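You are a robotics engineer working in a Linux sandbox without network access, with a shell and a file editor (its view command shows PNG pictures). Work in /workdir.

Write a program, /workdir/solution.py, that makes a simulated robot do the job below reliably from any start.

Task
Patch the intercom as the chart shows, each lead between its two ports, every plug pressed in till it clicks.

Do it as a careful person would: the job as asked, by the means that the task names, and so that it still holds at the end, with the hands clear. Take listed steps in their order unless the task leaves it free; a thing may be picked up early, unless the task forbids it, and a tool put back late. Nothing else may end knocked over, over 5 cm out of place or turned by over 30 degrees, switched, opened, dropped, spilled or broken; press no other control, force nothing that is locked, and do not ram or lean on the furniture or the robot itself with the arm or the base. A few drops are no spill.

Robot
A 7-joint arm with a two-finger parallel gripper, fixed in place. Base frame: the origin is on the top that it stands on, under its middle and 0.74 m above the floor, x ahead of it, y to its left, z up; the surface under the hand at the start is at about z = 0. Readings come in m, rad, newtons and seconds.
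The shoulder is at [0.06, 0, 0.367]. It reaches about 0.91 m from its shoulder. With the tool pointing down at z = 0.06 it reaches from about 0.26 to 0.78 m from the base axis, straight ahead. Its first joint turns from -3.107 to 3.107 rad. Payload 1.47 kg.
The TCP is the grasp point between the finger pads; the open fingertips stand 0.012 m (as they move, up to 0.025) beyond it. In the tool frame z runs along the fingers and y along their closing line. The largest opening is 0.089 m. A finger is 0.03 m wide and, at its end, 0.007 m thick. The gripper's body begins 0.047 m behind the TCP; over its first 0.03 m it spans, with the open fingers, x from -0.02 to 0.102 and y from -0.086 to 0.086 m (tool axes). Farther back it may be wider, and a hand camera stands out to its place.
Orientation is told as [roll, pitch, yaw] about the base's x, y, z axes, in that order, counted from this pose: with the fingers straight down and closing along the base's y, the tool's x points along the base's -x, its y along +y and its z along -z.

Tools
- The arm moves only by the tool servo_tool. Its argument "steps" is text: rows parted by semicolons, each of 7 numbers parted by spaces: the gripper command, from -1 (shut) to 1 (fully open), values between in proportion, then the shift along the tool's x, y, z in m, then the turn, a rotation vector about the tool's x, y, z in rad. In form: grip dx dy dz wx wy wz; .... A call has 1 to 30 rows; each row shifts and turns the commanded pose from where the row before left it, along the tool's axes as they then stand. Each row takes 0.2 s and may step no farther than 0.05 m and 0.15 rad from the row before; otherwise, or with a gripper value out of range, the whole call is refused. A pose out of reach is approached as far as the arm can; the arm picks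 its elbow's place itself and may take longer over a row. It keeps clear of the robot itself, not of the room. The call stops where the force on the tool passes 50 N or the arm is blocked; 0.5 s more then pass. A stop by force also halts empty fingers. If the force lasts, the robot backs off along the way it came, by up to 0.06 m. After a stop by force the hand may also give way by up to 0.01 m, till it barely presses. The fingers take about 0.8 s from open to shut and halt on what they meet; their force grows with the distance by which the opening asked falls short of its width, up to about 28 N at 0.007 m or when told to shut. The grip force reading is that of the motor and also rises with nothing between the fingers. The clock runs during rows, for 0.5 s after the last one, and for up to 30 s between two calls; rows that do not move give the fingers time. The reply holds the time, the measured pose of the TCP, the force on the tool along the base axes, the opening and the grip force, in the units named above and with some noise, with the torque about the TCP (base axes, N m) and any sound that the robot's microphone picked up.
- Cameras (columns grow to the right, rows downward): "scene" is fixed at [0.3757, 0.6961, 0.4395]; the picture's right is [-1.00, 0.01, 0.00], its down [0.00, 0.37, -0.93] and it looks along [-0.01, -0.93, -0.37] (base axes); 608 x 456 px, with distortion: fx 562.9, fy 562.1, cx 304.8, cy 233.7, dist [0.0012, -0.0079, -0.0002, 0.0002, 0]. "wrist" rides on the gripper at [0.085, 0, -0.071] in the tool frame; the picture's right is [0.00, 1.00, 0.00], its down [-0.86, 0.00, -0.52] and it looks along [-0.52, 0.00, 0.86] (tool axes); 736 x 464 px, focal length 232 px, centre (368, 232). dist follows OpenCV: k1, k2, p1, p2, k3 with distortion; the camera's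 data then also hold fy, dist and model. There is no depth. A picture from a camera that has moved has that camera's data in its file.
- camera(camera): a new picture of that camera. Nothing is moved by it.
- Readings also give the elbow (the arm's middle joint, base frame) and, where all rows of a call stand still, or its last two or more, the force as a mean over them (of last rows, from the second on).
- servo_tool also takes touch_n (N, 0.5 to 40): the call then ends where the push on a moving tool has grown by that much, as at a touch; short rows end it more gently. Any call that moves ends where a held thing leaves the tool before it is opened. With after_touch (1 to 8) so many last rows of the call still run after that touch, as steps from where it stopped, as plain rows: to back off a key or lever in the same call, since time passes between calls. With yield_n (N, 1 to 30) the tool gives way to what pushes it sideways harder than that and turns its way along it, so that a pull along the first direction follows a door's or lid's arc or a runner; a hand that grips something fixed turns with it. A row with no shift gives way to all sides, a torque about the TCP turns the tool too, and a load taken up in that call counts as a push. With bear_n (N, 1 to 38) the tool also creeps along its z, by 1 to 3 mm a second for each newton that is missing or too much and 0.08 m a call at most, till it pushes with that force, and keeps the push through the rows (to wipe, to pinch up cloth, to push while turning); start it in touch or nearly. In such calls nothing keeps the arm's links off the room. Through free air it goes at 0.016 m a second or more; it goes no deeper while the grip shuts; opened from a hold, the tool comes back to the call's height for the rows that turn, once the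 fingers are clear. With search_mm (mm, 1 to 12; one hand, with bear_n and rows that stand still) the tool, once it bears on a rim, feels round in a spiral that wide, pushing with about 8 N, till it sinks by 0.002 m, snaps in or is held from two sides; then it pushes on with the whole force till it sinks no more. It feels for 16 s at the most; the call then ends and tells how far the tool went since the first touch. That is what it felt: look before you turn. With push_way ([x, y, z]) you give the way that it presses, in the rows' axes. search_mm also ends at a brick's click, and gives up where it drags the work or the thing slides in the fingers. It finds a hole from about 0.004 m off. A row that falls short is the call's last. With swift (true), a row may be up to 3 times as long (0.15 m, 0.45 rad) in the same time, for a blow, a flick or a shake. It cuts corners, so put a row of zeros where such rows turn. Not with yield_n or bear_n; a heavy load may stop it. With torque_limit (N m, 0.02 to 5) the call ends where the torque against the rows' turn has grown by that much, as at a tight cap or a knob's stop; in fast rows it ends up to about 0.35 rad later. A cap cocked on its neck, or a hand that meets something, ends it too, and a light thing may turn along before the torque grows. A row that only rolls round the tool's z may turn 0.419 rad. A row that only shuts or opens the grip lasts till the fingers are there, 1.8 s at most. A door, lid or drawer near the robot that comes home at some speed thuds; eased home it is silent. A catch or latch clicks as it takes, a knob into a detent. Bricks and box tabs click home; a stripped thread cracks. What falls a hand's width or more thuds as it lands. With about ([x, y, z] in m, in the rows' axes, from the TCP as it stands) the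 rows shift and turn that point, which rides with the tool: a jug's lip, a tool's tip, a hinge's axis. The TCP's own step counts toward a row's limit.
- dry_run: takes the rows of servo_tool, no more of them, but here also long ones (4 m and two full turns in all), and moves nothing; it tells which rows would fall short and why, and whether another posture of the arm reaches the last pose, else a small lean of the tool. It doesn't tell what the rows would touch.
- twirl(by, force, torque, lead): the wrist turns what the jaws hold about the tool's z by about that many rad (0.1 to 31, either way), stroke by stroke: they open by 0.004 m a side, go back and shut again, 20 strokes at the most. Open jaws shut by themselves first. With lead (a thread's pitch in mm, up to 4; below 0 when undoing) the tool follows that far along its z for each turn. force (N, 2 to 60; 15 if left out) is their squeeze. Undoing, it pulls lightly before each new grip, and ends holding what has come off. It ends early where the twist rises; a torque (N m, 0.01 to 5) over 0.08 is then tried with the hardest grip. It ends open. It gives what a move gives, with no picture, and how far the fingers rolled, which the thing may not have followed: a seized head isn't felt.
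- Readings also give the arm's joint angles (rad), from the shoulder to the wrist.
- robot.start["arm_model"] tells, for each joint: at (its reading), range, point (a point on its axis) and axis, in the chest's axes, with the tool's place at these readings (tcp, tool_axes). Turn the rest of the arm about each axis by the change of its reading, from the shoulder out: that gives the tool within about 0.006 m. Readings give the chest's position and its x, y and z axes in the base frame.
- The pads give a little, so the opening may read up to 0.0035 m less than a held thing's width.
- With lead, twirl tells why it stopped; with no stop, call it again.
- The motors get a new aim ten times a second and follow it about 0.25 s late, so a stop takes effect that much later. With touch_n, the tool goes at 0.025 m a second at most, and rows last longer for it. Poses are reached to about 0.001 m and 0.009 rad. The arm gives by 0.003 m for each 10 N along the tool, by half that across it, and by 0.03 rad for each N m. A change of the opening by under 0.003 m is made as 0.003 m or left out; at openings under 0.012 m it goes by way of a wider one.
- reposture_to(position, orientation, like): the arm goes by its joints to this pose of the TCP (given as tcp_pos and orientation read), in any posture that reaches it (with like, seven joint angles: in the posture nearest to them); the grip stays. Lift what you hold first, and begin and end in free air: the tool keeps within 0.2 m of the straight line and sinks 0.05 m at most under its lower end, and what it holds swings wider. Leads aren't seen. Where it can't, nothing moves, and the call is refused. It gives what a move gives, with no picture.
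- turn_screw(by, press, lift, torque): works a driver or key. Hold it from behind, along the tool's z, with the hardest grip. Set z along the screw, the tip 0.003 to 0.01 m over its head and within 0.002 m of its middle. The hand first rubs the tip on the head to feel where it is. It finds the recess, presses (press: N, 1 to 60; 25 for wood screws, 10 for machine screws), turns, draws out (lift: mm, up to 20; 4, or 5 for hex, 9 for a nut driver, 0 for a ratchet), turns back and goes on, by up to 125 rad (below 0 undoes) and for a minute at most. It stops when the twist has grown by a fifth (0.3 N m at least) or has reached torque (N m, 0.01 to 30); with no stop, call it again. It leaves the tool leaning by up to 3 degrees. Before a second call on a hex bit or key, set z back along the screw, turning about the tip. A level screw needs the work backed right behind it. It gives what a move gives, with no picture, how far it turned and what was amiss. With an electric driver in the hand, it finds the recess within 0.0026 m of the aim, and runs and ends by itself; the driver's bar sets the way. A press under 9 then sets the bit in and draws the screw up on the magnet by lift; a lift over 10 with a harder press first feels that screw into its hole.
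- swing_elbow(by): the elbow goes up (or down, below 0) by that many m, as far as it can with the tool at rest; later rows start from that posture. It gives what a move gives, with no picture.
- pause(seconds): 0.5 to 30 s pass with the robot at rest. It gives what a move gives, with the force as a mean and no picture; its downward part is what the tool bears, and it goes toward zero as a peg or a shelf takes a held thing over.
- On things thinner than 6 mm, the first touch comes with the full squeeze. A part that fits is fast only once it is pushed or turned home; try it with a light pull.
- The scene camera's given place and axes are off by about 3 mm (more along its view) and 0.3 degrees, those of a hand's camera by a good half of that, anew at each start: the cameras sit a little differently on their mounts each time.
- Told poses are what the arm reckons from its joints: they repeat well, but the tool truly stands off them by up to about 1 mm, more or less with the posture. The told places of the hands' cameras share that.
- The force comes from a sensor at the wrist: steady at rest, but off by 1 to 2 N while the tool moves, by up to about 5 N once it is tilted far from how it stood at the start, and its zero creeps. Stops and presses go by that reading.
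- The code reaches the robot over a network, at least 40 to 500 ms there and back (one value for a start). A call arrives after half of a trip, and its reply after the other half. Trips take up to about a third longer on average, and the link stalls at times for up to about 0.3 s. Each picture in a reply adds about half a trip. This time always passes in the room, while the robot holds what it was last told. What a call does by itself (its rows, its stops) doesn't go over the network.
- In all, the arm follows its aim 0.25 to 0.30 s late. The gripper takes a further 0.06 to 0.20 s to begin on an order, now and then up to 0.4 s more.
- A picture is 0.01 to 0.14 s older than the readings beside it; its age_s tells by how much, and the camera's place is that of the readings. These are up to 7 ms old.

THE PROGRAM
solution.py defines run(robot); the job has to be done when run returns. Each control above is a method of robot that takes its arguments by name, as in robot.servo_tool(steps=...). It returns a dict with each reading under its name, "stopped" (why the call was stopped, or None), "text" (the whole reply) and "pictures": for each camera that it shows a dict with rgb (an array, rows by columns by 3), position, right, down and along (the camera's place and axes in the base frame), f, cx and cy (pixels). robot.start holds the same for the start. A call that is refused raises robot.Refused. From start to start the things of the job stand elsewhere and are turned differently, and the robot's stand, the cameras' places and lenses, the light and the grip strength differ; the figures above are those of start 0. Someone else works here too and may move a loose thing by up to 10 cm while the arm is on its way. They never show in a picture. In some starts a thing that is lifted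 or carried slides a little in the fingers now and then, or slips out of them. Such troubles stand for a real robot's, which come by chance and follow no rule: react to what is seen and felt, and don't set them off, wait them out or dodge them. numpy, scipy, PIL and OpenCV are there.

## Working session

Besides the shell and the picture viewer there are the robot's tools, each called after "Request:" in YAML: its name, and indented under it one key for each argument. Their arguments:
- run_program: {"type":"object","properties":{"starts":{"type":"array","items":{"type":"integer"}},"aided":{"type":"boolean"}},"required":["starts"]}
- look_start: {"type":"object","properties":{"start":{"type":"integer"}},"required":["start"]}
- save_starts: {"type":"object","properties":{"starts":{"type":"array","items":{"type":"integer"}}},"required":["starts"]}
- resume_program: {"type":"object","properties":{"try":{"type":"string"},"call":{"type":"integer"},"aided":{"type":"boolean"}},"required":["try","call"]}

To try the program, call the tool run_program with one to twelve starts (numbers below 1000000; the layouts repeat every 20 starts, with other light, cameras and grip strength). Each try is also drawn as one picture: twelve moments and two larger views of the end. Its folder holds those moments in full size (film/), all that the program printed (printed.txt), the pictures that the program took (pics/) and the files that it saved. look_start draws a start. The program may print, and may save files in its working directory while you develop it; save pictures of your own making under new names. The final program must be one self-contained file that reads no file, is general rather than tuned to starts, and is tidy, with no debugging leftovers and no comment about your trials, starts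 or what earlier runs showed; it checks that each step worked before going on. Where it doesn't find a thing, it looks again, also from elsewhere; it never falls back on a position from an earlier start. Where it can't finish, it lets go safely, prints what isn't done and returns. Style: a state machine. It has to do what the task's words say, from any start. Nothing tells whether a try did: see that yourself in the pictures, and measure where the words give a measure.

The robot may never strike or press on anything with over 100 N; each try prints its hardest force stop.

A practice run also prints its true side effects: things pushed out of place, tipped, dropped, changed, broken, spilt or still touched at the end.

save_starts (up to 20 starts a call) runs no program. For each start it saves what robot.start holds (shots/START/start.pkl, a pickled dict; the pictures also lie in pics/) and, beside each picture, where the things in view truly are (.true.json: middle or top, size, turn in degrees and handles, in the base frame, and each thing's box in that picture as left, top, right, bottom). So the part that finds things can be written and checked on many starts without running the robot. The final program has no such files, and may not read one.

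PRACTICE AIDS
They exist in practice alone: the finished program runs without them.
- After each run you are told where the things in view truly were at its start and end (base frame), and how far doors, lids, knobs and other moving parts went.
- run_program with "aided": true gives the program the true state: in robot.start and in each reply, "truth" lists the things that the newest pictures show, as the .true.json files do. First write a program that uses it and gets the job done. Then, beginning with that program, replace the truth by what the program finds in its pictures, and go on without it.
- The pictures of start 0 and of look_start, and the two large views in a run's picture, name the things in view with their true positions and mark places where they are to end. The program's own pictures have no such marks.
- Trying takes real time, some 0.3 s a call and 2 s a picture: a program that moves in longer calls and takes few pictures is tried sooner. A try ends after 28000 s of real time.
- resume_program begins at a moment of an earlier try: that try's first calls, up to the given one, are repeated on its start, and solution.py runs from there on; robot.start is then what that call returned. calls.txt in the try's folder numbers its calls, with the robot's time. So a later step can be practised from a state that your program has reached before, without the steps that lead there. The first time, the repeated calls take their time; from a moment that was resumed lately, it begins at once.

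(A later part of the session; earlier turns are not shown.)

```bash
cd /workdir; cat src/g_plans.py src/h_moves.py
```

```text
# -------------------------------------------------------------------------------------------- plans

GRIP_PIVOT = (-0.010, 0.017)
SEATED_GAP = 0.0015
UPRIGHT_SLANTS = (0.04, 0.1, 0.16, 0.22, 0.28, 0.34)
WALL_BITE = 0.010


class Grasp:
    """A way to take hold: the tool's pose and the opening on the way there; for a plug, the plug and the grip to
    expect, for a cable the way along it toward the plug."""

    def __init__(self, position, axes, opening, grip=None, plug=None, toward=None):
        self.pose, self.opening, self.grip, self.plug, self.toward = (position, axes), opening, grip, plug, toward
        self.near = position - 0.035 * axes[:, 2], axes
        self.hover = self.near[0] + 0.03 * UP, axes


def feasible(site, grasps, spare=0.06):
    """Whether the hand can come down to each grasp and rise from it again."""
    positions, tools = stacked(grasp.pose for grasp in grasps)
    good = np.ones(len(grasps), bool)
    for opening in {grasp.opening for grasp in grasps}:
        for back, up in ((0, 0), (0.015, 0), (0.035, 0), (0.035, 0.03), (0.035, 0.08), (0, 0.04), (0, 0.09)):
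            rows = np.flatnonzero(good & [grasp.opening == opening for grasp in grasps])
            if len(rows):
                good[rows] = site.clearance(positions[rows] - back * tools[rows, :, 2] + up * UP, tools[rows], hand_cloud(opening)) >= 0
    for back, up in ((0, 0), (0.035, 0.03), (0.035, 0.09)):
        if good.any():
            good[good] = site.reachable(positions[good] - back * tools[good, :, 2] + up * UP, tools[good], spare)[0]
    return good


def in_the_way(grasp, own, others):
    """The cost of the points of leads that would be under a finger or caught between the two."""
    count = 0
    for points, free in ((own, 0.007), (others, 0)):
        x, y, z = ((points - grasp.pose[0]) @ grasp.pose[1]).T
        count += np.sum((np.abs(x) < FINGER_HALF_WIDTH + 0.001) & (z < FINGER_REACH + 0.001) & (z > -0.04)
                        & (np.abs(y) < grasp.opening / 2 + 0.008) & (np.abs(y) >= free))
    return min(0.1 * count, 1.5) + 0.004 * count


def split(found, colour, plug):
    """The points of a lead, without those of the plug, and the points of all other leads."""
    others = np.vstack([points for name, points in found.items() if name != colour])
    return found[colour][plug.block.distance(found[colour]) > 0.005], others[plug.block.distance(others) > 0.001]


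def slanted_grasp(plug, face, slant, opening, skew=0.0):
    """The grasp from behind a plug with the camera over one of its four faces; the fingers square up a skew."""
    back = plug.axes[:, 1 - face % 2] * (1 if face < 2 else -1)
    grip, axes = Grip(GRIP_PIVOT, slant, face % 2 == 0), tool_axes(turn(skew * back) @ plug.nose, back, slant)
    position = plug.middle - axes @ grip.plug().middle
    tips = position + grid((-FINGER_HALF_WIDTH, FINGER_HALF_WIDTH), (-opening / 2 - 0.007, opening / 2 + 0.007), [FINGER_REACH]) @ axes.T
    return Grasp(position + np.clip(0.0005 - tips[:, 2].min(), 0, 0.004) * UP, axes, opening, grip, plug)


def plug_grasps(site, plug, own, others):
    """Grasps after which the plug can be stood up, each with its cost."""
    slants = [0.55, 0.7, 0.85, 1.0, 1.13] + [0.04, 0.2] * bool(plug.nose[2] < -0.9)
    options = []
    for face, slant, (opening, skew) in itertools.product(range(4), slants, ((0.03, 0), (0.024, 0), (0.03, -0.17), (0.03, 0.17))):
        grasp = slanted_grasp(plug, face, slant, opening, skew)
        sideways, down = abs(grasp.pose[1][2, 1]), -grasp.pose[1][2, 2]
        if down > 0.45 and sideways < 0.75:
            options.append((abs(slant - 0.75) + 4 * max(slant - 0.9, 0) + sideways + 0.3 * (face % 2) + 0.25 * (opening < 0.03)
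                            + 2 * abs(skew) + in_the_way(grasp, own, others), grasp))
    return list(itertools.compress(options, feasible(site, [grasp for _, grasp in options]))) if options else []


def pinches(site, point, along, depth, openings):
    """Grasps from above across something long, with the fingertips `depth` under a point of it if there is room."""
    ground = max([0] + [box.height for box in site.boxes if box.distance(point * [1, 1, 0] + box.height * UP) < 0.004])
    for yaw, lean, opening in itertools.product(bearing(along) + np.array([0, np.pi]), (0, -0.3, 0.3, -0.55, 0.55), openings):
        axes = pointing_down(yaw, lean)
        corner = axes @ [np.sign(lean) * (FINGER_HALF_WIDTH - 0.005), 0, FINGER_REACH]
        low = max(point[2] - depth, ground + 0.0006) + 0.005 * abs(np.sin(lean))
        yield Grasp(np.array([*point[:2], low]) - corner, axes, opening, toward=along)


def shifting_grasps(site, colour, plug, found):
    """Grasps on a plug, or else on its cable, that serve to move it; each with its cost."""
    own, others = split(found, colour, plug)
    options = []
    if abs(plug.nose[2]) < 0.9:
        for grasp in pinches(site, plug.middle, plug.nose, 0.006, (0.03, 0.024)):
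            grasp.plug = plug
            options.append((0.25 * (grasp.opening < 0.03), grasp))
    cable = own[np.all([block.distance(own) > 0.05 for block in site.seated_blocks(colour)] + [own[:, 2] > 0], 0)]
    for point in cable[np.unique(np.round(cable / 0.012), axis=0, return_index=True)[1]]:
        piece = own[np.linalg.norm(own - point, axis=1) < 0.011]
        spread, ways = np.linalg.eigh(np.cov(piece.T)) if len(piece) > 5 else (np.ones(3), np.eye(3))
        if spread[2] > 2.5 * spread[1] and abs(ways[2, 2]) < 0.7:
            apart = np.linalg.norm(point - plug.origin + 0.05 * plug.nose)
            along = ways[:, 2] * np.copysign(1, ways[:, 2] @ (plug.middle - point))
            options += [(0.8 + 12 * apart, grasp) for grasp in pinches(site, piece.mean(0), along, 0.007, [0.018])]
    options = sorted([(cost + 1 + grasp.pose[1][2, 2] + in_the_way(grasp, own, others), grasp) for cost, grasp in options],
                     key=lambda option: option[0])[:200]
    return list(itertools.compress(options, feasible(site, [grasp for _, grasp in options]))) if options else []


def resting_places(site, views, start, nose, port, anchor):
    """Plugs as they could lie on open table and be easy to grasp, the nearest to the present pose first."""
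    polar = grid(np.arange(0.2, 0.6, 0.04), np.arange(-2.0, 2.0, 0.1))
    spots = site.chain.foot + polar[:, :1] * np.array([heading(angle) for angle in polar[:, 1]]) + BODY_HALF[1] * UP
    solid = site.boxes + STAND + site.chart_blocks() + [Block(site.between_boxes(), site.boxes[0].axes, [0.1, 0.135, 1])]
    kept = np.all([block.distance(spots * [1, 1, 0] + min(block.middle[2], 0.1) * UP) > 0.055 for block in solid], 0)
    kept &= np.linalg.norm(spots - (port if anchor is None else anchor), axis=1) < (0.45 if anchor is None else TETHER)
    spots, options = spots[kept], []
    for spot, crowded in zip(spots, busy(views, site, spots, 0.04)):
        natural = nose if anchor is None else spot - anchor
        for yaw in np.radians(np.arange(0, 360, 30)):
            options.append((np.linalg.norm(spot - start) + 0.5 * np.linalg.norm(spot - port) + 0.15 * crowded
                            + 0.07 * abs(wrap(yaw - bearing(natural))), spot, yaw))
    options.sort(key=lambda option: option[0])
    for first in range(0, min(len(options), 600), 30):
        chunk = options[first:first + 30]
        plugs = [Plug(spot - BODY_MIDDLE * axes[:, 2], axes) for _, spot, yaw in chunk
                 for axes in nose_axes(yaw + np.array([0, -0.4, 0.4]), np.zeros(3), np.zeros(3))]
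        good = feasible(site, [slanted_grasp(plug, 0, 0.85, 0.03) for plug in plugs], 0.15).reshape(-1, 3).all(1)
        yield from itertools.compress(plugs[::3], good)


def laying_pose(held, place):
    """The tool's pose at which a held plug is just over the table at a place, and as level as it can be."""
    forward = np.sign(held.nose[0]) if abs(held.nose[0]) > 0.3 else 1
    axes = pointing_down(bearing(forward * place.nose), forward * np.clip(np.arccos(held.nose[2]) - np.pi / 2, -0.7, 0.5))
    lowest = (cloud_with(held)[0] @ axes[2]).min()
    return at_height((place.middle - axes @ held.middle, axes), 0.001 - lowest)


def seated_plug(site, key):
    box = site.boxes[key[0]]
    return Plug(box.ports[key[1]] + SEATED_GAP * UP, np.column_stack([box.axes[:, 1], box.axes[:, 0], -UP]))


def seating_pose(site, key, grip, yaw):
    """The tool's pose at which the held plug is home in a port."""
    axes = pointing_down(yaw, grip.slant)
    return seated_plug(site, key).origin - axes @ grip.plug().origin, axes


def seatings(site, key, grip, slants=UPRIGHT_SLANTS):
    """The (slant, yaw) at which the hand can bring a plug home in a port, the most upright first."""
    yaws = site.boxes[key[0]].pose[2] + np.array([0, np.pi]) + (0 if grip.wide else np.pi / 2)
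    options = list(itertools.product(slants, yaws))
    positions, tools = stacked(seating_pose(site, key, grip.at(slant), yaw) for slant, yaw in options)
    good = np.all([site.clearance(positions + up * UP, tools, hand_cloud(0.024)) >= 0 for up in (0, 0.03, 0.07)], 0)
    for up in (-0.006, 0.04, 0.12):
        good &= site.reachable(positions + up * UP, tools, 0.03)[0]
    return list(itertools.compress(options, good))


def hindrances(site, key):
    """The ports whose plugs would leave the hand no way to this one."""
    grip, before, found = Grip(GRIP_PIVOT, 0, True), site.seated, set()
    for other in itertools.product([1 - key[0]], range(max(key[1] - 1, 0), min(key[1] + 2, 5))):
        site.seated = {other: None}
        if len(seatings(site, key, grip)) < 2:
            found.add(other)
    site.seated = before
    return found


class Pivot:
    """A place on a box's wall against which the hand turns the plug in its fingers."""

    def __init__(self, spot, inward, lean):
        self.spot, self.inward, self.axes = spot, inward, pointing_down(bearing(inward), lean)

    def pose(self, grip, press):
        """The tool's pose with the nose's lip `press` beyond the wall."""
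        return self.spot + press * self.inward - self.axes @ grip.lip(), self.axes

    def slant_felt(self, grip, position, axes):
        """The plug's slant, if its lip touches the wall with the tool at this pose."""
        slants = np.linspace(-0.4, 1.4, 91)
        beyond = [(position + axes @ grip.at(slant).lip() - self.spot) @ self.inward for slant in slants]
        return float(np.interp(0, beyond, slants))


def pivots(site, views, grip, goal, start, key, anchor, failed):
    """Places at which the plug can be turned to the goal slant, the handiest first."""
    roll, port, options = site.chain.roll, site.boxes[key[0]].ports[key[1]], []
    final = roll(*stacked(seating_pose(site, key, grip.at(goal), yaw) for _, yaw in seatings(site, key, grip, [goal])))
    for box in site.boxes:
        for axis, side, lean in itertools.product((0, 1), (-1, 1), {0, max(goal - 0.04, 0)}):
            outward, reach = side * box.axes[:, axis], box.half[1 - axis] - 0.015
            inner = axis == 0 and outward @ (site.between_boxes() - box.middle) > 0
            for along in np.linspace(-reach, reach, 2 * int(reach / 0.015) + 1):
                spot = box.middle + box.half[axis] * outward + along * box.axes[:, 1 - axis] + (box.half[2] - WALL_BITE) * UP
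                place = Pivot(spot, -outward, lean)
                turning = abs(roll(spot, place.axes) - roll(*start)) + np.abs(final - roll(spot, place.axes)).min()
                if anchor is None or np.linalg.norm(spot - anchor) < TETHER - 0.03:
                    options.append((0.2 * inner + np.linalg.norm(spot - port) + np.linalg.norm(spot - start[0]) + 0.05 * turning
                                    + 0.3 * sum(np.linalg.norm(spot - other) < 0.035 for other in failed) - 0.1 * lean, place))
    edges = np.array([place.spot + (WALL_BITE + 0.001) * UP for _, place in options])
    order = np.argsort([cost for cost, _ in options] + 0.2 * busy(views, site, edges, 0.02))
    for chunk in np.array_split(order, 1 + len(order) // 15):
        places = [options[index][1] for index in chunk]
        tools, good = np.array([place.axes for place in places]), np.ones(len(places), bool)
        for slant, press, up in ((grip.slant, -0.01, 0), (grip.slant, -0.01, 0.05), (grip.slant, -0.01, 0.11),
                                 ((grip.slant + goal) / 2, 0.003, 0.002), (goal, 0.004, 0), (goal, -0.008, 0.05)):
            positions = np.array([place.pose(grip.at(slant), press)[0] for place in places]) + up * UP
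            good &= site.clearance(positions, tools, cloud_with(grip.at(slant).plug()) if press < 0 else hand_cloud(0.016)) >= 0
            good &= site.reachable(positions, tools, 0.06)[0]
        yield from itertools.compress(places, good)


# ---------------------------------------------------------------------------------- moving and looking

SNAG_FORCE = 5


class Pilot:
    """Takes the hand about the site and takes pictures there."""

    def __init__(self, robot):
        self.arm = Arm(robot)
        self.site = Site(self.arm.chain)
        self.mount, self.white = np.zeros(6), None
        self.views = collections.deque(maxlen=8)

    def picture(self):
        view = self.arm.picture()
        view.remount(self.mount)
        if self.white is not None:
            view.sort_colours(self.white)
            if self.arm.grip > -1:
                self.views.append(view)
        return view

    def straighten(self, cloud):
        """Brings the elbow back on top, where it has wandered and the hand has room to sway."""
        arm, site = self.arm, self.site
        good, angles = site.reachable(*stacked([arm.aim]), 0.01)
        if good[0] and 0.35 < np.abs(angles[0] - arm.angles).max() < 4 and site.swing_is_clear([arm.angles, angles[0]], cloud, False):
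            arm.reposture(arm.aim, angles[0])

    def climb(self, height):
        """Straight up to a height; where a cable holds the hand, it gives way toward the pull and tries again."""
        arm = self.arm
        for _ in range(4):
            if height - arm.aim[0][2] < 0.003 or arm.follow([at_height(arm.aim, height)], touch_n=SNAG_FORCE):
                return True
            aside = arm.aim[0] + 0.025 * unit(arm.force * [1, 1, 0]), arm.aim[1]
            if not arm.felt_something():
                break
            if self.site.clearance(*stacked([aside]), hand_cloud(LOOKING_OPENING))[0] > 0:
                arm.follow([aside], touch_n=SNAG_FORCE)
        return False

    def travel(self, goal):
        """Takes the empty hand up out of the cables and by the joints to a pose; true if it got there."""
        arm = self.arm
        levels = self.site.levels(arm.aim, hand_cloud(LOOKING_OPENING))
        if len(levels) and levels[0] > arm.aim[0][2]:
            self.climb(levels[0] + 0.01)
        plan = self.site.swing(arm.angles, goal)
        if plan is None or not arm.swing(*plan):
            return False
        return np.linalg.norm(arm.aim[0] - goal[0]) < 0.004 or arm.follow([goal], step=0.02)

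    def carry(self, way, goal, cloud):
        """Takes what is held slowly along a way and down to a pose; true if it got there."""
        arm = self.arm
        for first in range(0, len(way), 14):
            if not arm.follow(way[first:first + 14], touch_n=SNAG_FORCE):
                return False
            self.straighten(cloud)
        return arm.follow([goal], touch_n=SNAG_FORCE)

    def look(self, target, distance, half_size, **wishes):
        """A picture of a target from the best place that the hand gets to, or None."""
        for goal in itertools.islice(self.site.viewpoints(target, distance, half_size, self.arm.aim, **wishes), 12):
            if self.travel(goal):
                return self.picture()
        return None

    def look_round(self, target, count, earlier=(), half_size=0.035):
        """Close pictures of a target from different sides."""
        views = []
        for _ in range(count):
            view = self.look(target, 0.22, half_size, earlier=[view.position for view in [*earlier, *views]])
            views += [view] * (view is not None)
        return views

    def overview(self, bearings):
        """Pictures of the table from high up all round the robot."""
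        arm = self.arm
        for angle in np.radians(sorted(bearings, reverse=bool(arm.position[1] > 0))):
            if self.travel((arm.chain.foot + 0.40 * heading(angle) + 0.36 * UP, pointing_down(angle, -0.35))):
                yield self.picture()
```

```bash
cd /workdir; cat src/i_job.py
```

```text
# ------------------------------------------------------------------------------------------- the job

HOVER = 0.03


class State(enum.Enum):
    FIND_BOXES = enum.auto()
    MEASURE_BOXES = enum.auto()
    READ_CHART = enum.auto()
    CHOOSE = enum.auto()
    FIND_PLUG = enum.auto()
    GRASP = enum.auto()
    MOVE_LEAD = enum.auto()
    STAND_UP = enum.auto()
    BRING = enum.auto()
    SWEEP = enum.auto()
    PRESS = enum.auto()
    SHOVE = enum.auto()
    RELEASE = enum.auto()
    PUT_DOWN = enum.auto()
    INSPECT = enum.auto()
    DONE = enum.auto()


class Job(Pilot):
    """The state machine: each state is the method of its name, and returns the next state."""

    PATIENCE = 12

    def __init__(self, robot):
        super().__init__(robot)
        self.visits = collections.Counter()
        self.survey = []
        self.wiring = {}
        self.hindrances = {}
        self.last_seen = {}
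        self.attempts = collections.Counter()
        self.tried = collections.defaultdict(list)
        self.snags = collections.Counter()
        self.pops_looked_into = 0
        self.colour = self.port = self.grasps = self.grip = self.seating_axes = None
        self.touched = []
        self.rounds = collections.Counter()

    def work(self):
        state = State.FIND_BOXES
        while state is not State.DONE:
            self.visits[state] += 1
            self.rounds[state] += 1
            state = getattr(self, state.name.lower())()

    def open_ports(self):
        return {key: colour for key, colour in self.wiring.items() if key not in self.site.seated}

    def port_point(self, key=None):
        box, index = key or self.port
        return self.site.boxes[box].ports[index]

    def anchor(self):
        """Where the present lead's other end is plugged in, if it is."""
        return next((self.port_point(key) for key, colour in self.site.seated.items() if colour == self.colour), None)

    def holding(self):
        return self.arm.opening > 0.0115

    # ---- getting to know the site

    def find_boxes(self):
        rings = ((-66, -22, 22, 66), (-88, -44, 0, 44, 88), (-55, -11, 33, 77))
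        if self.visits[State.FIND_BOXES] > len(rings):
            return State.DONE
        self.survey += self.overview(rings[self.visits[State.FIND_BOXES] - 1])
        boxes = find_boxes(self.survey) if self.survey else None
        if boxes is None:
            return State.FIND_BOXES
        lid = boxes[0].point(grid([0.012, 0.02], np.linspace(-0.12, 0.12, 20), [0.015]))
        self.white = np.median(np.vstack([view.sample(view.rgb, lid[None])[0][view.pick(view.clear, lid) > 0] for view in self.survey]), 0)
        for view in self.survey:
            view.sort_colours(self.white)
        chart = find_chart(self.survey, boxes[1])
        if chart is None:
            return State.FIND_BOXES
        self.site.boxes, self.site.chart = boxes, chart
        self.arm.jaws(LOOKING_OPENING)
        return State.MEASURE_BOXES

    def measure_boxes(self):
        site, side = self.site, np.sign(self.arm.position[1]) or 1
        middle, facing = site.between_boxes() + 0.04 * UP, site.boxes[0].pose[2]
        views = [self.look(middle, 0.23, 0.09, yaw=facing + side * angle, toward=UP) for angle in (1.57, 0, -1.57, -2.9)]
        views = [view for view in views if view is not None]
        result = survey_boxes(views, site.boxes) if len(views) > 1 else None
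        self.survey += views
        if result is None:
            return State.FIND_BOXES
        site.boxes, self.mount = result
        for view in self.survey:
            view.remount(self.mount)
        self.hindrances = {key: hindrances(site, key) for key in itertools.product((0, 1), range(5))}
        return State.READ_CHART

    def read_chart(self):
        site, visit = self.site, self.visits[State.READ_CHART]
        if visit > 1:
            left = (0.03, 0.15, -0.09, 0.03)[visit % 4]
            target = placed(site.chart[None], [on_chart(left, 0.11)])[0, 0]
            view = self.look(target, 0.3, 0.1, yaw=site.chart[2] + (2.6, -2.6, 1.57, -1.57)[visit % 4],
                             toward=unit(UP - 0.7 * heading(site.chart[2])))
            self.survey += [view] * (view is not None)
        chart = find_chart(self.survey, site.boxes[1])
        wiring = None if chart is None else read_chart(self.survey, chart, site.boxes)
        if wiring is None:
            return State.READ_CHART if visit < 9 else State.DONE
        site.chart = chart
        self.wiring = {(box, port): colour for colour, ports in wiring.items() for box, port in enumerate(ports)}
        for colour in wiring:
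            self.last_seen[colour] = plug_spots(self.survey, colour, site)[:1]
        self.views.extend(self.survey[:4])
        self.survey = []
        return State.CHOOSE

    # ---- getting hold of a plug

    def choose(self):
        """Takes the port to fill next: a begun lead first, and each lead first at the end nearer to it."""
        left = self.open_ports()

        def cost(key):
            colour = left[key]
            way = [spot - self.port_point(key) for spot in self.last_seen[colour]] or [np.ones(3)]
            return (10 * any(key in self.hindrances[other] for other in left if self.attempts[left[other]] < self.PATIENCE)
                    + 0.7 * self.attempts[colour] - 2 * (colour in self.site.seated.values())
                    + abs(way[0] @ self.site.boxes[0].axes[:, 1]) + 0.3 * np.linalg.norm(way[0]))

        choices = [key for key, colour in left.items() if self.attempts[colour] < self.PATIENCE]
        if not choices or self.arm.pops > self.pops_looked_into:
            return State.INSPECT
        self.port = min(choices, key=cost)
        self.colour = left[self.port]
        self.attempts[self.colour] += 1
        self.rounds.clear()
        self.touched.clear()
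        return State.FIND_PLUG

    def likely_spots(self):
        """Places where the lead's loose plugs may be, from ever wider looks."""
        site, colour, anchor = self.site, self.colour, self.anchor()
        middle, row = site.between_boxes(), site.boxes[0].axes[:, 1]
        for spot in self.last_seen[colour]:
            view = self.look(spot, 0.3, 0.08)
            yield from plug_spots([view], colour, site)[:2] if view else []
        for target in (middle + 0.2 * row, middle, middle - 0.2 * row) if anchor is not None else ():
            view = self.look(target, 0.33, 0.12)
            yield from plug_spots([view], colour, site)[:2] if view else []
        for view in self.overview((-80, -40, 0, 40, 80)):
            yield from plug_spots([view], colour, site)[:2]

    def locate_plugs(self):
        """The lead's loose plugs at the first likely spot that has any, and the views taken there."""
        site, colour, anchor = self.site, self.colour, self.anchor()
        visited = []
        for spot in self.likely_spots():
            if all(np.linalg.norm(spot - earlier) > 0.04 for earlier in visited) and (anchor is None or np.linalg.norm(spot - anchor) < 0.45):
                visited.append(spot)
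                views = [self.views[-1]]
                for count in (2, 2):
                    views += self.look_round(spot, count, views)
                    plugs = find_plugs(views, colour, site, spot)
                    if plugs:
                        self.last_seen[colour] = [plugs[0].middle]
                        return plugs, views
                    if not any(np.linalg.norm(other - spot) < 0.08 for other in plug_spots(views, colour, site)):
                        break
        self.last_seen[colour] = visited[:1]
        return [], []

    def find_plug(self):
        """Finds a loose plug of the lead, and decides whether it can be taken as it lies."""
        site, colour = self.site, self.colour
        plugs, views = self.locate_plugs()
        if not plugs:
            return State.CHOOSE
        found = clutter(views, site, plugs, self.last_seen[colour][0], 0.1, 0.1)
        fits = {wide: bool(seatings(site, self.port, Grip(GRIP_PIVOT, 0, wide))) for wide in (False, True)}

        def ranked(options):
            return sorted([(cost + sum(np.linalg.norm(grasp.pose[0] - earlier) < 0.008 for earlier in self.tried[colour]), grasp)
                           for cost, grasp in options], key=lambda option: option[0])

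        options = ranked(option for plug in plugs for option in plug_grasps(site, plug, *split(found, colour, plug))
                         if fits[option[1].grip.wide])
        if not options or options[0][0] > 1.7:
            options = sorted(options + ranked((cost + 1.7, grasp) for plug in plugs for cost, grasp in shifting_grasps(site, colour, plug, found)),
                             key=lambda option: option[0])
        if not options:
            return State.CHOOSE
        direct = options[0][1].grip is not None
        self.grasps = [grasp for cost, grasp in options if cost < options[0][0] + 1 and (grasp.grip is not None) == direct]
        return State.GRASP if direct else State.MOVE_LEAD

    def take(self):
        """Shuts the fingers by the first of the planned grasps that the hand gets to; that grasp, or None."""
        arm = self.arm
        grasp = next((grasp for grasp in self.grasps[:12] if self.travel(grasp.hover)), None)
        self.tried[self.colour].append((grasp or self.grasps[0]).pose[0])
        if grasp is None:
            return None
        if grasp.plug is not None:
            view = self.picture()
            across = np.linalg.svd(unit(grasp.plug.middle - view.position)[None])[2][1:]
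            shift = shift_seen([view], self.colour, grasp.plug, self.site, across)
            if shift is None or np.linalg.norm(shift) > 0.004:
                return None
        arm.set_jaws(grasp.opening)
        arm.follow([grasp.near, grasp.pose], step=0.004, touch_n=5)
        if np.linalg.norm(arm.position - grasp.pose[0]) < 0.0025:
            arm.jaws(0)
            if (0.0125 < arm.opening < 0.0175) if grasp.plug is not None else (0.001 < arm.opening < 0.0085):
                return grasp
            arm.jaws(grasp.opening)
        arm.follow([grasp.near, grasp.hover], touch_n=SNAG_FORCE)
        arm.jaws(LOOKING_OPENING)
        return None

    def grasp(self):
        grasp = self.take()
        if grasp is None:
            return State.CHOOSE
        self.grip = Grip(grasp.grip.pivot, grasp.grip.slant, self.arm.opening > 0.015)
        return State.STAND_UP

    def move_lead(self):
        """Takes a plug that cannot be grasped as it lies, or its cable, to open table."""
        arm, grasp = self.arm, self.take()
        if grasp is None:
            return State.CHOOSE
        if grasp.plug is not None:
            self.lay(Plug((grasp.plug.origin - arm.position) @ arm.axes, arm.axes.T @ grasp.plug.axes))
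        else:
            self.lay(Plug(np.array([0, 0, FINGER_REACH - 0.008]), arm.axes.T @ lying_axes(bearing(grasp.toward))))
        return State.FIND_PLUG if self.rounds[State.MOVE_LEAD] < 2 else State.CHOOSE

    # ---- with something in the fingers

    def carry_to(self, goals, held):
        """Takes a plug, given in the tool frame, to the first of the goals that has a way to it.

        The number of that goal; None if there is no way, or the lead caught or slipped on it."""
        arm, cloud, anchor = self.arm, cloud_with(held), self.anchor()
        for tether in [None] if anchor is None else [anchor + 0.04 * UP, None]:
            for index, goal in enumerate(goals):
                way = self.site.carriage(arm.aim, goal, cloud, arm.angles[6], tether, 0.04 * (self.snags[self.colour] % 3))
                if way is not None:
                    arrived = self.carry(way, goal, cloud)
                    self.snags[self.colour] += not arrived
                    return index if arrived else None
        return None

    def lay(self, held):
        """Lays down what the fingers hold, given as a plug in the tool frame, and lets go of it."""
        arm, site = self.arm, self.site
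        now = held.carried(arm.position, arm.axes)
        poses = (laying_pose(held, place) for place in resting_places(site, self.views, now.middle, now.nose, self.port_point(), self.anchor()))
        poses = itertools.islice((pose for pose in poses if feasible(site, [Grasp(*pose, LOOKING_OPENING)])[0]), 5)
        self.carry_to([at_height(pose, pose[0][2] + 0.01) for pose in poses], held)
        if arm.opening > 0.001:
            drops = np.arange(0.002, 0.4, 0.002)
            free = site.clearance(*stacked((arm.aim[0] - drop * UP, arm.aim[1]) for drop in drops), cloud_with(held)) > -0.001
            arm.shift(-0.002 * np.argmin(free) * UP, step=0.004, touch_n=3)
        self.last_seen[self.colour] = [held.carried(arm.position, arm.axes).middle]
        self.let_go()

    def let_go(self):
        arm = self.arm
        arm.jaws(0.024)
        self.climb(arm.aim[0][2] + 0.06)
        arm.jaws(LOOKING_OPENING)

    def stand_up(self):
        """Turns the plug upright in the fingers by pushing its nose against a wall of a box."""
        arm, site = self.arm, self.site
        options = seatings(site, self.port, self.grip)
        if not options or self.rounds[State.STAND_UP] > 4 or not self.holding():
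            return State.PUT_DOWN
        goal = options[0][0]
        if self.grip.slant < goal + 0.08:
            return State.BRING
        places = list(itertools.islice(pivots(site, self.views, self.grip, goal, arm.aim, self.port, self.anchor(), self.touched), 5))
        index = self.carry_to([(place.pose(self.grip, -0.01)[0] + 0.03 * UP, place.axes) for place in places], self.grip.plug())
        if index is None or not self.holding():
            return State.PUT_DOWN
        seen = fit_held(self.picture(), self.colour, [self.grip.slid(along) for along in np.arange(-0.008, 0.0081, 0.0005)])
        if seen is None:
            return State.PUT_DOWN
        place, self.grip, idle = places[index], seen, arm.rest()
        self.touched.append(place.spot)
        if self.touch_wall(place, idle):
            self.turn_on_wall(place, goal, idle)
        away = arm.position - 0.008 * place.inward
        arm.follow([(away, place.axes), (away, place.axes), (away + 0.02 * UP, place.axes)], step=0.01)
        return State.STAND_UP

    def touch_wall(self, place, idle):
        """Brings the nose lightly to the wall and corrects the grip by where that is felt; true if it is about as expected."""
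        arm, grip = self.arm, self.grip
        if not arm.follow([place.pose(grip, -0.009)], step=0.005, touch_n=4):
            return False
        arm.follow([place.pose(grip, 0.012)], step=0.002, touch_n=2.5)
        for _ in range(4):
            if (idle - arm.rest()) @ place.inward > 1.5:
                early = (place.spot - arm.position - arm.axes @ grip.lip()) @ place.inward
                if abs(early) > 0.0035 * self.rounds[State.STAND_UP]:
                    break
                self.grip = Grip(grip.pivot + 0.6 * early * (place.inward @ arm.axes)[::2], grip.slant, grip.wide)
                self.grip = self.grip.at(place.slant_felt(self.grip, arm.position, arm.axes))
                return True
            arm.shift(0.0015 * place.inward)
        return False

    def turn_on_wall(self, place, goal, idle):
        """Loads the nose against the wall, then leads the hand round it; the arm's give is carried along."""
        arm, first = self.arm, self.grip.slant
        for _ in range(16):
            slant, push = self.grip.slant, (idle - arm.force) @ place.inward
            if slant < goal + 0.025 or push > 30:
                break
            give = (arm.aim[0] - arm.position) @ place.inward
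            if push < 10 and slant > first - 0.06:
                arm.follow([place.pose(self.grip, give + min(0.004, 0.025 * (slant - goal)))], step=0.003)
            else:
                arm.follow([place.pose(self.grip.at(max(slant - 0.25, goal + 0.25 * (slant - goal) - 0.01)), give)], step=0.003)
            self.grip = self.grip.at(place.slant_felt(self.grip, arm.position, arm.axes))

    def tip_at(self, point, axes=None):
        """The tool's pose at which the held plug's tip is at a point."""
        axes = self.seating_axes if axes is None else axes
        return point - axes @ self.grip.plug().tip, axes

    def bring(self):
        """Carries the upright plug to just over its port."""
        arm, grip = self.arm, self.grip
        options = []
        for slant, yaw in seatings(self.site, self.port, grip, grip.slant + np.array([0, 0.04, -0.04, 0.08, -0.08])):
            pose = self.tip_at(self.port_point() + HOVER * UP, pointing_down(yaw, slant))
            options.append((8 * abs(slant - grip.slant) + 0.1 * abs(arm.chain.roll(*pose) - arm.angles[6]), pose))
        goals = [pose for _, pose in sorted(options, key=lambda option: option[0])[:4]]
        index = self.carry_to(goals, grip.plug()) if self.rounds[State.BRING] <= 3 else None
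        if index is None:
            return State.PUT_DOWN
        self.seating_axes = goals[index][1]
        return State.SWEEP

    def sweep(self):
        """Feels the top of the box beside the port with the plug, then slides it over the port, pushing cables aside."""
        arm, site, port = self.arm, self.site, self.port_point()
        arm.follow([at_height(arm.aim, self.tip_at(port + HOVER * UP)[0][2]), self.tip_at(port + HOVER * UP)], step=0.01)
        if not self.holding() or self.rounds[State.SWEEP] > 5:
            return State.PUT_DOWN
        view = self.picture()
        ways = np.array([heading(site.boxes[self.port[0]].pose[2] + angle) for angle in np.arange(8) * np.pi / 4])
        room = [site.clearance(*stacked(self.tip_at(port + reach * way) for way in ways), hand_cloud(0.016)) for reach in (0.016, -0.014)]
        used = [sum(np.linalg.norm(port + 0.016 * way - spot) < 0.014 for spot in self.touched) for way in ways]
        best = np.argmin(busy([view], site, port + 0.016 * ways, 0.018) + 0.4 * np.array(used) + 9 * (room[0] < -0.002) + 0.2 * (room[1] < -0.002))
        start = port + 0.016 * ways[best]
        self.touched.append(start)
        if arm.follow([self.tip_at(start + HOVER * UP), self.tip_at(start + 0.01 * UP)], step=0.005, touch_n=4):
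            arm.follow([self.tip_at(start - 0.01 * UP)], step=0.002, touch_n=3)
        felt = self.grip.slid((arm.position + arm.axes @ self.grip.plug().tip - port)[2])
        seen = fit_held(view, self.colour, [felt.at(felt.slant + change) for change in np.arange(-0.5, 0.51, 0.02)])
        change = -1 if seen is None else seen.slant - felt.slant
        if abs(change) > 0.14:
            if seen is None or change < 0 and self.rounds[State.SWEEP] < 3:
                return State.SWEEP
            self.grip = seen
            return State.STAND_UP
        self.grip = felt
        crowded = self.rounds[State.SWEEP] > 1 or busy([view], site, port[None], 0.012)[0] > 0
        beyond = [port - 0.014 * ways[best]] if crowded and room[1][best] > -0.002 else []
        arm.follow([self.tip_at(start + 0.0015 * UP)] * 2)
        slid = arm.follow([self.tip_at(point + 0.0015 * UP) for point in [*beyond, port]], step=0.004, touch_n=5)
        return State.PRESS if slid else State.SWEEP

    def press(self):
        """Sinks the nose into the port and pushes, giving way sideways, till it clicks."""
        arm, mouth = self.arm, self.tip_at(self.port_point())
        idle, clicks = arm.rest(), arm.clicks
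        arm.follow([at_height(mouth, mouth[0][2] - 0.012)], step=0.002, touch_n=7)
        if mouth[0][2] - arm.position[2] < 0.003:
            arm.feel_for_hole(12)
        if mouth[0][2] - arm.position[2] < 0.003 or not self.holding():
            return State.SWEEP
        for _ in range(16):
            force = arm.force - idle
            if arm.clicks > clicks or mouth[0][2] - arm.position[2] > 0.013 or force[2] > 30:
                break
            down = 0.0015 if np.linalg.norm(force[:2]) < 4 else 0.0003
            arm.follow([(arm.aim[0] + np.clip(0.0006 * force, -0.002, 0.002) * [1, 1, 0] - down * UP, arm.aim[1])] * 3)
        return State.RELEASE if arm.clicks > clicks else State.SHOVE

    def shove(self):
        """Lets go of a plug that stands in its port but slips in the fingers, and pushes it home by its shoulders."""
        arm, port, axes = self.arm, self.port_point(), self.seating_axes
        clicks, tips = arm.clicks, axes @ [-0.011, 0, FINGER_REACH]
        arm.follow([(arm.position, arm.aim[1])] * 2)
        arm.jaws(0.022)
        arm.follow([(port + 0.04 * UP - tips, axes)], step=0.005)
        arm.jaws(0.009)
        arm.follow([(port + 0.012 * UP - tips, axes)], step=0.001, touch_n=32)
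        if arm.clicks > clicks:
            return State.RELEASE
        arm.follow([(port + 0.04 * UP - tips, axes)], step=0.005)
        self.last_seen[self.colour] = [port + 0.02 * UP]
        self.let_go()
        return State.CHOOSE

    def release(self):
        """Lets go of the plug that has clicked, and reckons where the lead's other end has been dragged."""
        arm, colour, port = self.arm, self.colour, self.port_point()
        self.site.seated[self.port] = colour
        for record in (self.attempts, self.tried, self.snags):
            record.pop(colour, None)
        self.last_seen[colour] = [(port + (spot - port) * min(1, 0.26 / np.linalg.norm(spot - port))) * [1, 1, 0]
                                  for spot in self.last_seen[colour]]
        arm.follow([(arm.position, arm.aim[1])] * 2)
        self.let_go()
        return State.CHOOSE

    def put_down(self):
        if self.holding():
            self.lay(self.grip.plug())
        else:
            self.last_seen[self.colour] = [self.arm.position * [1, 1, 0]]
            self.let_go()
        return State.CHOOSE

    # ---- checking the work

    def inspect(self):
        """Looks whether all the plugs that have clicked are still home."""
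        site = self.site
        self.pops_looked_into = self.arm.pops
        views = self.look_round(site.between_boxes() + 0.06 * UP, 4, half_size=0.07)
        for key, colour in list(site.seated.items()):
            rise = shift_seen(views, colour, seated_plug(site, key), site, UP[None]) if views else [0]
            if rise is None or rise[0] > 0.0035:
                del site.seated[key]
                self.last_seen[colour] = [self.port_point(key)]
        if self.visits[State.INSPECT] < 12 and any(self.attempts[colour] < self.PATIENCE for colour in self.open_ports().values()):
            return State.CHOOSE
        self.climb(0.28)
        return State.DONE


def run(robot):
    job = Job(robot)
    job.work()
    for (box, port), colour in job.open_ports().items():
        print(f"Not done: the {colour} lead is not in port {port + 1} (from the left) of the {job.site.boxes[box].name} box.")
    if not job.wiring:
        print("Not done: the boxes or the chart could not be made out, so nothing was patched.")
```

```bash
cd /workdir; cat dev/dbg.py dev/lg.py dev/common.py; ls dev runs
```

```text
# ---- dev hooks
import pickle,time,traceback
np.set_printoptions(precision=3,suppress=True,linewidth=200)
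LOG=open('log.txt','w',buffering=1)
G={'n':0,'truth':[],'calls':0,'state':''}
def log(*a): print(*a,file=LOG)
def tplugs(col):
    out=[]
    for t in G['truth'] or []:
        if t['name']==col+' plug':
            y=np.radians(t['yaw']-90); ti=np.radians(t['tilt'])
            for s in (1,-1):
                n=s*np.sin(ti)*heading(y)-np.cos(ti)*UP
                out.append((np.array(t['centre'])+0.0105*n,n))
    return out
class Spy:
    def __init__(s,r): s.r=r; s.start=r.start; s.Refused=r.Refused
    def __getattr__(s,name):
        def f(**k):
            G['calls']+=1
            try: r=getattr(s.r,name)(**k)
            except s.r.Refused as e: log('      REFUSED',name,str(e)[:200]); raise
            if name=='camera': G['pic']=r; G['truth']=r.get('truth')
            elif name!='dry_run':
                o={a:b for a,b in k.items() if a in('touch_n','bear_n','search_mm')}
                log(f"      #{G['calls']} {name[:6]} t{r['time']:.0f} n{k.get('steps','').count(';')+1}",o or '',np.array(r['tcp_pos']),'F',np.round(r['wrist_force'],1),'w',r['gripper_width'],'J',round(r['joint angles'][2],1),round(r['joint angles'][4],1),round(r['joint angles'][6],1),(r['stopped'] or '')[:110],r.get('heard') or '')
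                if r.get('heard'): G.setdefault('heard',[]).append(str(r['heard'])[:5])
            return r
        return f
_pic=Pilot.picture
def pic(self):
    v=_pic(self); r=G['pic']; d=dict(r['pictures']['wrist']); d['read']={k:x for k,x in self.arm.reply.items() if k not in('pictures','truth')}
    d.update(truth=r.get('truth'),mount=self.mount,white=self.white,boxes=[b.pose for b in self.site.boxes],chart=self.site.chart,seated=dict(self.site.seated),colour=self.colour)
    name=f"{G['n']:03d}_{G['state']}_{self.colour}"; pickle.dump(d,open(name+'.pkl','wb')); G['n']+=1; log('      pic',name); return v
Pilot.picture=pic
_fp=find_plugs
def find_plugs(views,colour,site,near):
    P=_fp(views,colour,site,near); T=tplugs(colour)
    if not P: log('   no plug near',near,'truth',[(o.round(3),n.round(2)) for o,n in T[::2]])
    for p in P:
        e=''
        if T: o,n=min(T,key=lambda t:np.linalg.norm(t[0]-p.origin)+.02*np.linalg.norm(t[1]-p.nose)); e=f"err {((p.origin-o)*1000).round(1)} {np.degrees(np.arccos(np.clip(n@p.nose,-1,1))):.0f}deg"
        log('   plug',p.middle,'nose',p.nose.round(2),'x.up',round(p.axes[2,0],2),e,np.round(p.info[0],1),np.round(p.info[1],1))
    return P
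_fp_held=fit_held
def fit_held(view,colour,grips):
    g=_fp_held(view,colour,grips); T=tplugs(colour); e=''; grip=grips[len(grips)//2]
    if T:
        pl=grip.plug().carried(view.tcp,view.tool)
        o,n=min(T,key=lambda t:np.linalg.norm(t[0]-pl.origin)+.05*np.linalg.norm(t[1]-pl.nose)); o=(o-view.tcp)@view.tool; n=n@view.tool
        e=f"true pv {((o-.019*n+.003*np.array([n[2],0,-n[0]]))*1000).round(1)} sl {np.arctan2(n[0],n[2]):.2f} tiperr {((grip.plug().tip-o-.014*n)*1000).round(1)}"
    log('   held',(grip.pivot*1000).round(1),round(grip.slant,2),'seen',None if g is None else f'{(g.pivot*1000).round(1)} {g.slant:.2f}',e); return g
_ss=shift_seen
def shift_seen(*a):
    r=_ss(*a); log('   shift',None if r is None else (r*1000).round(1)); return r
_pg=plug_grasps
def plug_grasps(*a):
    r=_pg(*a); b=sorted(r,key=lambda o:o[0])[:2]; log('   grasps',len(r),[(round(float(c),2),g.grip.slant,g.opening,g.grip.wide) for c,g in b]); return r
_sg=shifting_grasps
def shifting_grasps(*a):
    r=_sg(*a); b=sorted(r,key=lambda o:o[0])[:2]; log('   shifting',len(r),[(round(float(c),2),g.plug is not None) for c,g in b]); return r
_rt=Site.carriage
def rt(self,start,goal,*a,**k):
    r=_rt(self,start,goal,*a,**k)
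    if r is None: log('      no route',start[0],goal[0],round(float(yaw_of(goal[1])),2))
    return r
Site.carriage=rt
_sw=Site.swing
def sw(self,start,goal):
    r=_sw(self,start,goal)
    if r is None: log('      no route (swing)',start,goal[0],round(float(yaw_of(goal[1])),2))
    return r
Site.swing=sw
_tw=Job.turn_on_wall
def tw(self,place,goal,idle):
    log('   wall',place.spot,'grip',(self.grip.pivot*1000).round(1),round(self.grip.slant,2),'goal',goal); _tw(self,place,goal,idle); log('   turned',round(self.grip.slant,2))
Job.turn_on_wall=tw
SHORT=dict(FIND_BOXES='B',MEASURE_BOXES='M',READ_CHART='C',CHOOSE='',FIND_PLUG='f',GRASP='g',MOVE_LEAD='m',STAND_UP='s',BRING='b',PRESS='p',SWEEP='w',SHOVE='V',RELEASE='R',PUT_DOWN='d',INSPECT='I')
def work(self):
    state=State.FIND_BOXES; trace=''; t0=time.time()
    if RESUME is not None:
        d=pickle.loads(bytes.fromhex(RESUME)); state=State[d.pop('state')]; s=d.pop('site'); self.arm.grip=d.pop('jaw')
        self.site.boxes=[Box(p,n) for p,n in zip(s[0],('room','exchange'))]; self.site.chart,self.site.seated=s[1:]
        g=d.pop('grip'); self.grip=g and Grip(*g); self.__dict__.update(d)
    try:
      while state is not State.DONE:
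        self.visits[state]+=1; self.rounds[state]+=1; G['state']=state.name.lower()
        log(f"== {state.name} {self.colour} {self.port} call {G['calls']} t {self.arm.reply['time']:.0f} real {time.time()-t0:.0f}")
        d={k:getattr(self,k) for k in('mount','white','wiring','hindrances','last_seen','attempts','colour','port','seating_axes')}
        d.update(state=state.name,jaw=self.arm.grip,site=([b.pose for b in self.site.boxes],self.site.chart,dict(self.site.seated)),grip=self.grip and (self.grip.pivot,self.grip.slant,self.grip.wide))
        pickle.dump(d,open(f"state_{G['calls']:04d}.st",'wb'))
        if state is State.FIND_PLUG: trace+=' '+self.colour[0].upper()+str(self.port[0])+':'
        trace+=SHORT.get(state.name,'?')
        if time.time()-t0>LIMIT or len(self.site.seated)>=STOP_AT and state is State.CHOOSE and STOP_AT<10: break
        state=getattr(self,state.name.lower())()
    except Exception: print(traceback.format_exc()[-900:])
    print(trace,'| seated',len(self.site.seated),f"t {self.arm.reply['time']:.0f} real {time.time()-t0:.0f}",collections.Counter(G.get('heard',[])))
Job.work=work
_run=run
def run(robot): Job(Spy(robot)).work()
import sys,re,glob
# lg.py run from_call to_call [v]
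d=glob.glob(f'/workdir/runs/{sys.argv[1]}')[0]; a=int(sys.argv[2]) if len(sys.argv)>2 else 0; b=int(sys.argv[3]) if len(sys.argv)>3 else 1e9; v=len(sys.argv)>4
call=0; out=''; nr=0; pics=[]
for l in open(d+'/log.txt'):
    l=l.rstrip(); m=re.search(r'#(\d+) ',l) or re.search(r' call (\d+)',l)
    if m: call=int(m.group(1))
    if not a<=call<=b: continue
    l=re.sub(r'np\.float\d\d|array|, dtype=float32','',l); l=re.sub(r'\s+',' ',l).replace('[ ','[').replace(' ]',']')
    l=l.replace('the force on the tool changed by as much as was asked','TOUCH').replace('stopped in row','row').replace('it sank and bears again, or is held from two sides','SANK').replace("'touch_n': ",'T').replace('servo_ ','')
    l=re.sub(r'; the? ?c?o?m?m?.*?( snap| thud| click|$)',r'\1',l)
    if 'no route' in l: nr+=1; last=l; continue
    if nr: print('  ',last,'x',nr); nr=0
    if l.startswith(' pic'): 
        pics.append(l[5:8]); continue
    if l.startswith('== CHOOSE'): continue
    if l.startswith(' #') and not v and not ('row' in l or 'thud' in l): continue
    print((('['+','.join(pics)+']') if pics else '')+l[:230]); pics=[]
import sys,pickle,time,glob,os
exec(''.join(open(f).read() for f in sorted(glob.glob('/workdir/src/[a-y]_*.py'))))
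np.set_printoptions(precision=3,suppress=True,linewidth=200)
def loadv(f):
    p=pickle.load(open(f,'rb')); r=p['read']
    v=View(p,np.array(r['tcp_pos']),Rotation.from_euler('xyz',r['orientation']).as_matrix()@TOOL_AT_ZERO,r['gripper_width']); v.truth=p['truth']; return v
S12=(0,1,2,3,4,5,8,9,10,13,17,19)
PAINT={'red':(255,0,0),'orange':(255,128,0),'yellow':(255,255,0),'green':(0,255,0),'blue':(0,80,255)}
def paint(v): return np.clip(sum(v.colour[k][...,None]*np.array(c) for k,c in PAINT.items())+0.2*v.grey[...,None],0,255).astype(np.uint8)
def bright(im): return cv2.convertScaleAbs(im,alpha=min(2.2,235/np.percentile(im,97)))
def sheet(ims,cols,f='/workdir/dev/v.png'):
    H=max(i.shape[0] for i in ims);W=max(i.shape[1] for i in ims); o=np.zeros((-(-len(ims)//cols)*H,cols*W,3),np.uint8)
    for i,im in enumerate(ims): o[i//cols*H:i//cols*H+im.shape[0],i%cols*W:i%cols*W+im.shape[1]]=im
    cv2.imwrite(f,o[...,::-1])
def loadfull(f):
    p=pickle.load(open(f,'rb')); v=loadv(f); v.remount(p['mount'])
    if p['white'] is not None: v.sort_colours(p['white'])
    v.raw=p; return v
def true_plugs(truth,col):
    out=[]
    for t in truth or []:
        if t['name']==col+' plug':
            y=np.radians(t['yaw']-90); ti=np.radians(t['tilt']); n=np.sin(ti)*heading(y)-np.cos(ti)*UP
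            out.append((np.array(t['centre'])+0.0105*n,n))
    return out
def crop(v,X,H=40,S=5,img=None):
    c=v.project(X)[0]; M=np.array([[S,0,-(c[0]-H)*S],[0,S,-(c[1]-H)*S]])
    im=cv2.warpAffine(v.rgb if img is None else img,M,(2*H*S,2*H*S),flags=cv2.INTER_CUBIC)
    return (bright(im) if img is None else im),lambda P:((v.project(P)[0]-c+H)*S)
def hull(im,uv,col): cv2.polylines(im,[cv2.convexHull((uv*16).astype(np.int32))],True,col,1,cv2.LINE_AA,4)
def site_of(v):
    s=Site(None); s.boxes=[Box(p,n) for p,n in zip(v.raw['boxes'],('room','exchange'))]; s.chart=v.raw['chart']; s.seated=v.raw.get('seated',{}); return s
def draw_plug(im,pr,p,col=(255,255,255)):
    hull(im,pr(p.origin+grid((-.008,.008),(-.007,.007),(-.025,0))@p.axes.T),col); hull(im,pr(p.origin+grid((-.00585,.00585),(-.004,.004),(.014,0))@p.axes.T),(0,255,255))
def pics(run,*ns): return [loadfull(glob.glob(f'/workdir/runs/{run}/{n:03d}_*.pkl')[0]) for n in ns]
def full_site(run,v):
    s=site_of(v); n=int(run.split('start')[1])%20; s.chain=Chain(pickle.load(open(f'/workdir/shots/{n}/start.pkl','rb'))); return s
def dots(im,uv,col):
    for u in uv: cv2.circle(im,tuple(np.round(u).astype(int).tolist()),1,col,-1)
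dev:
boxes.pkl
build.sh
cfg.py
col.py
common.py
dbg.py
exp10.py
exp11.py
exp3.py
exp4.py
exp5.py
exp6.py
exp7.py
exp8.py
exp9.py
geo.py
handov.py
kin0.py
lg.py
lib0.py
m1.py
m2.py
m3.py
mk.sh
mont.py
mosaic.py
scene_0.png
scene_12.png
scene_18.png
scene_6.png
sheet.py
sites.pkl
t_box.py
t_box2.py
t_cal.py
t_ch2.py
t_chart.py
t_chart0.py
t_cl.py
t_col.py
t_fit.py
t_held.py
t_ih.py
t_ih2.py
t_ik.py
t_look.py
t_map.py
t_ov.py
t_plan.py
t_plate.py
t_pm.py
t_route.py
t_rt.py
t_sw.py
tr.py
v.png
v2.png
wrist_0.png
wrist_12.png
wrist_18.png
wrist_6.png

runs:
002_start4
003_start4
004_start4
005_start4
006_start4
007_start4
008_start4
009_start4
010_start4
011_start0
011_start1
011_start10
011_start13
011_start17
011_start19
011_start2
011_start3
011_start4
011_start5
011_start8
011_start9
012_start4
013_start11
013_start12
013_start14
013_start15
013_start16
013_start18
013_start6
013_start7
014_start12
015_start1
015_start4
015_start7
015_start9
016_start9
017_start1
017_start4
017_start7
017_start9
```

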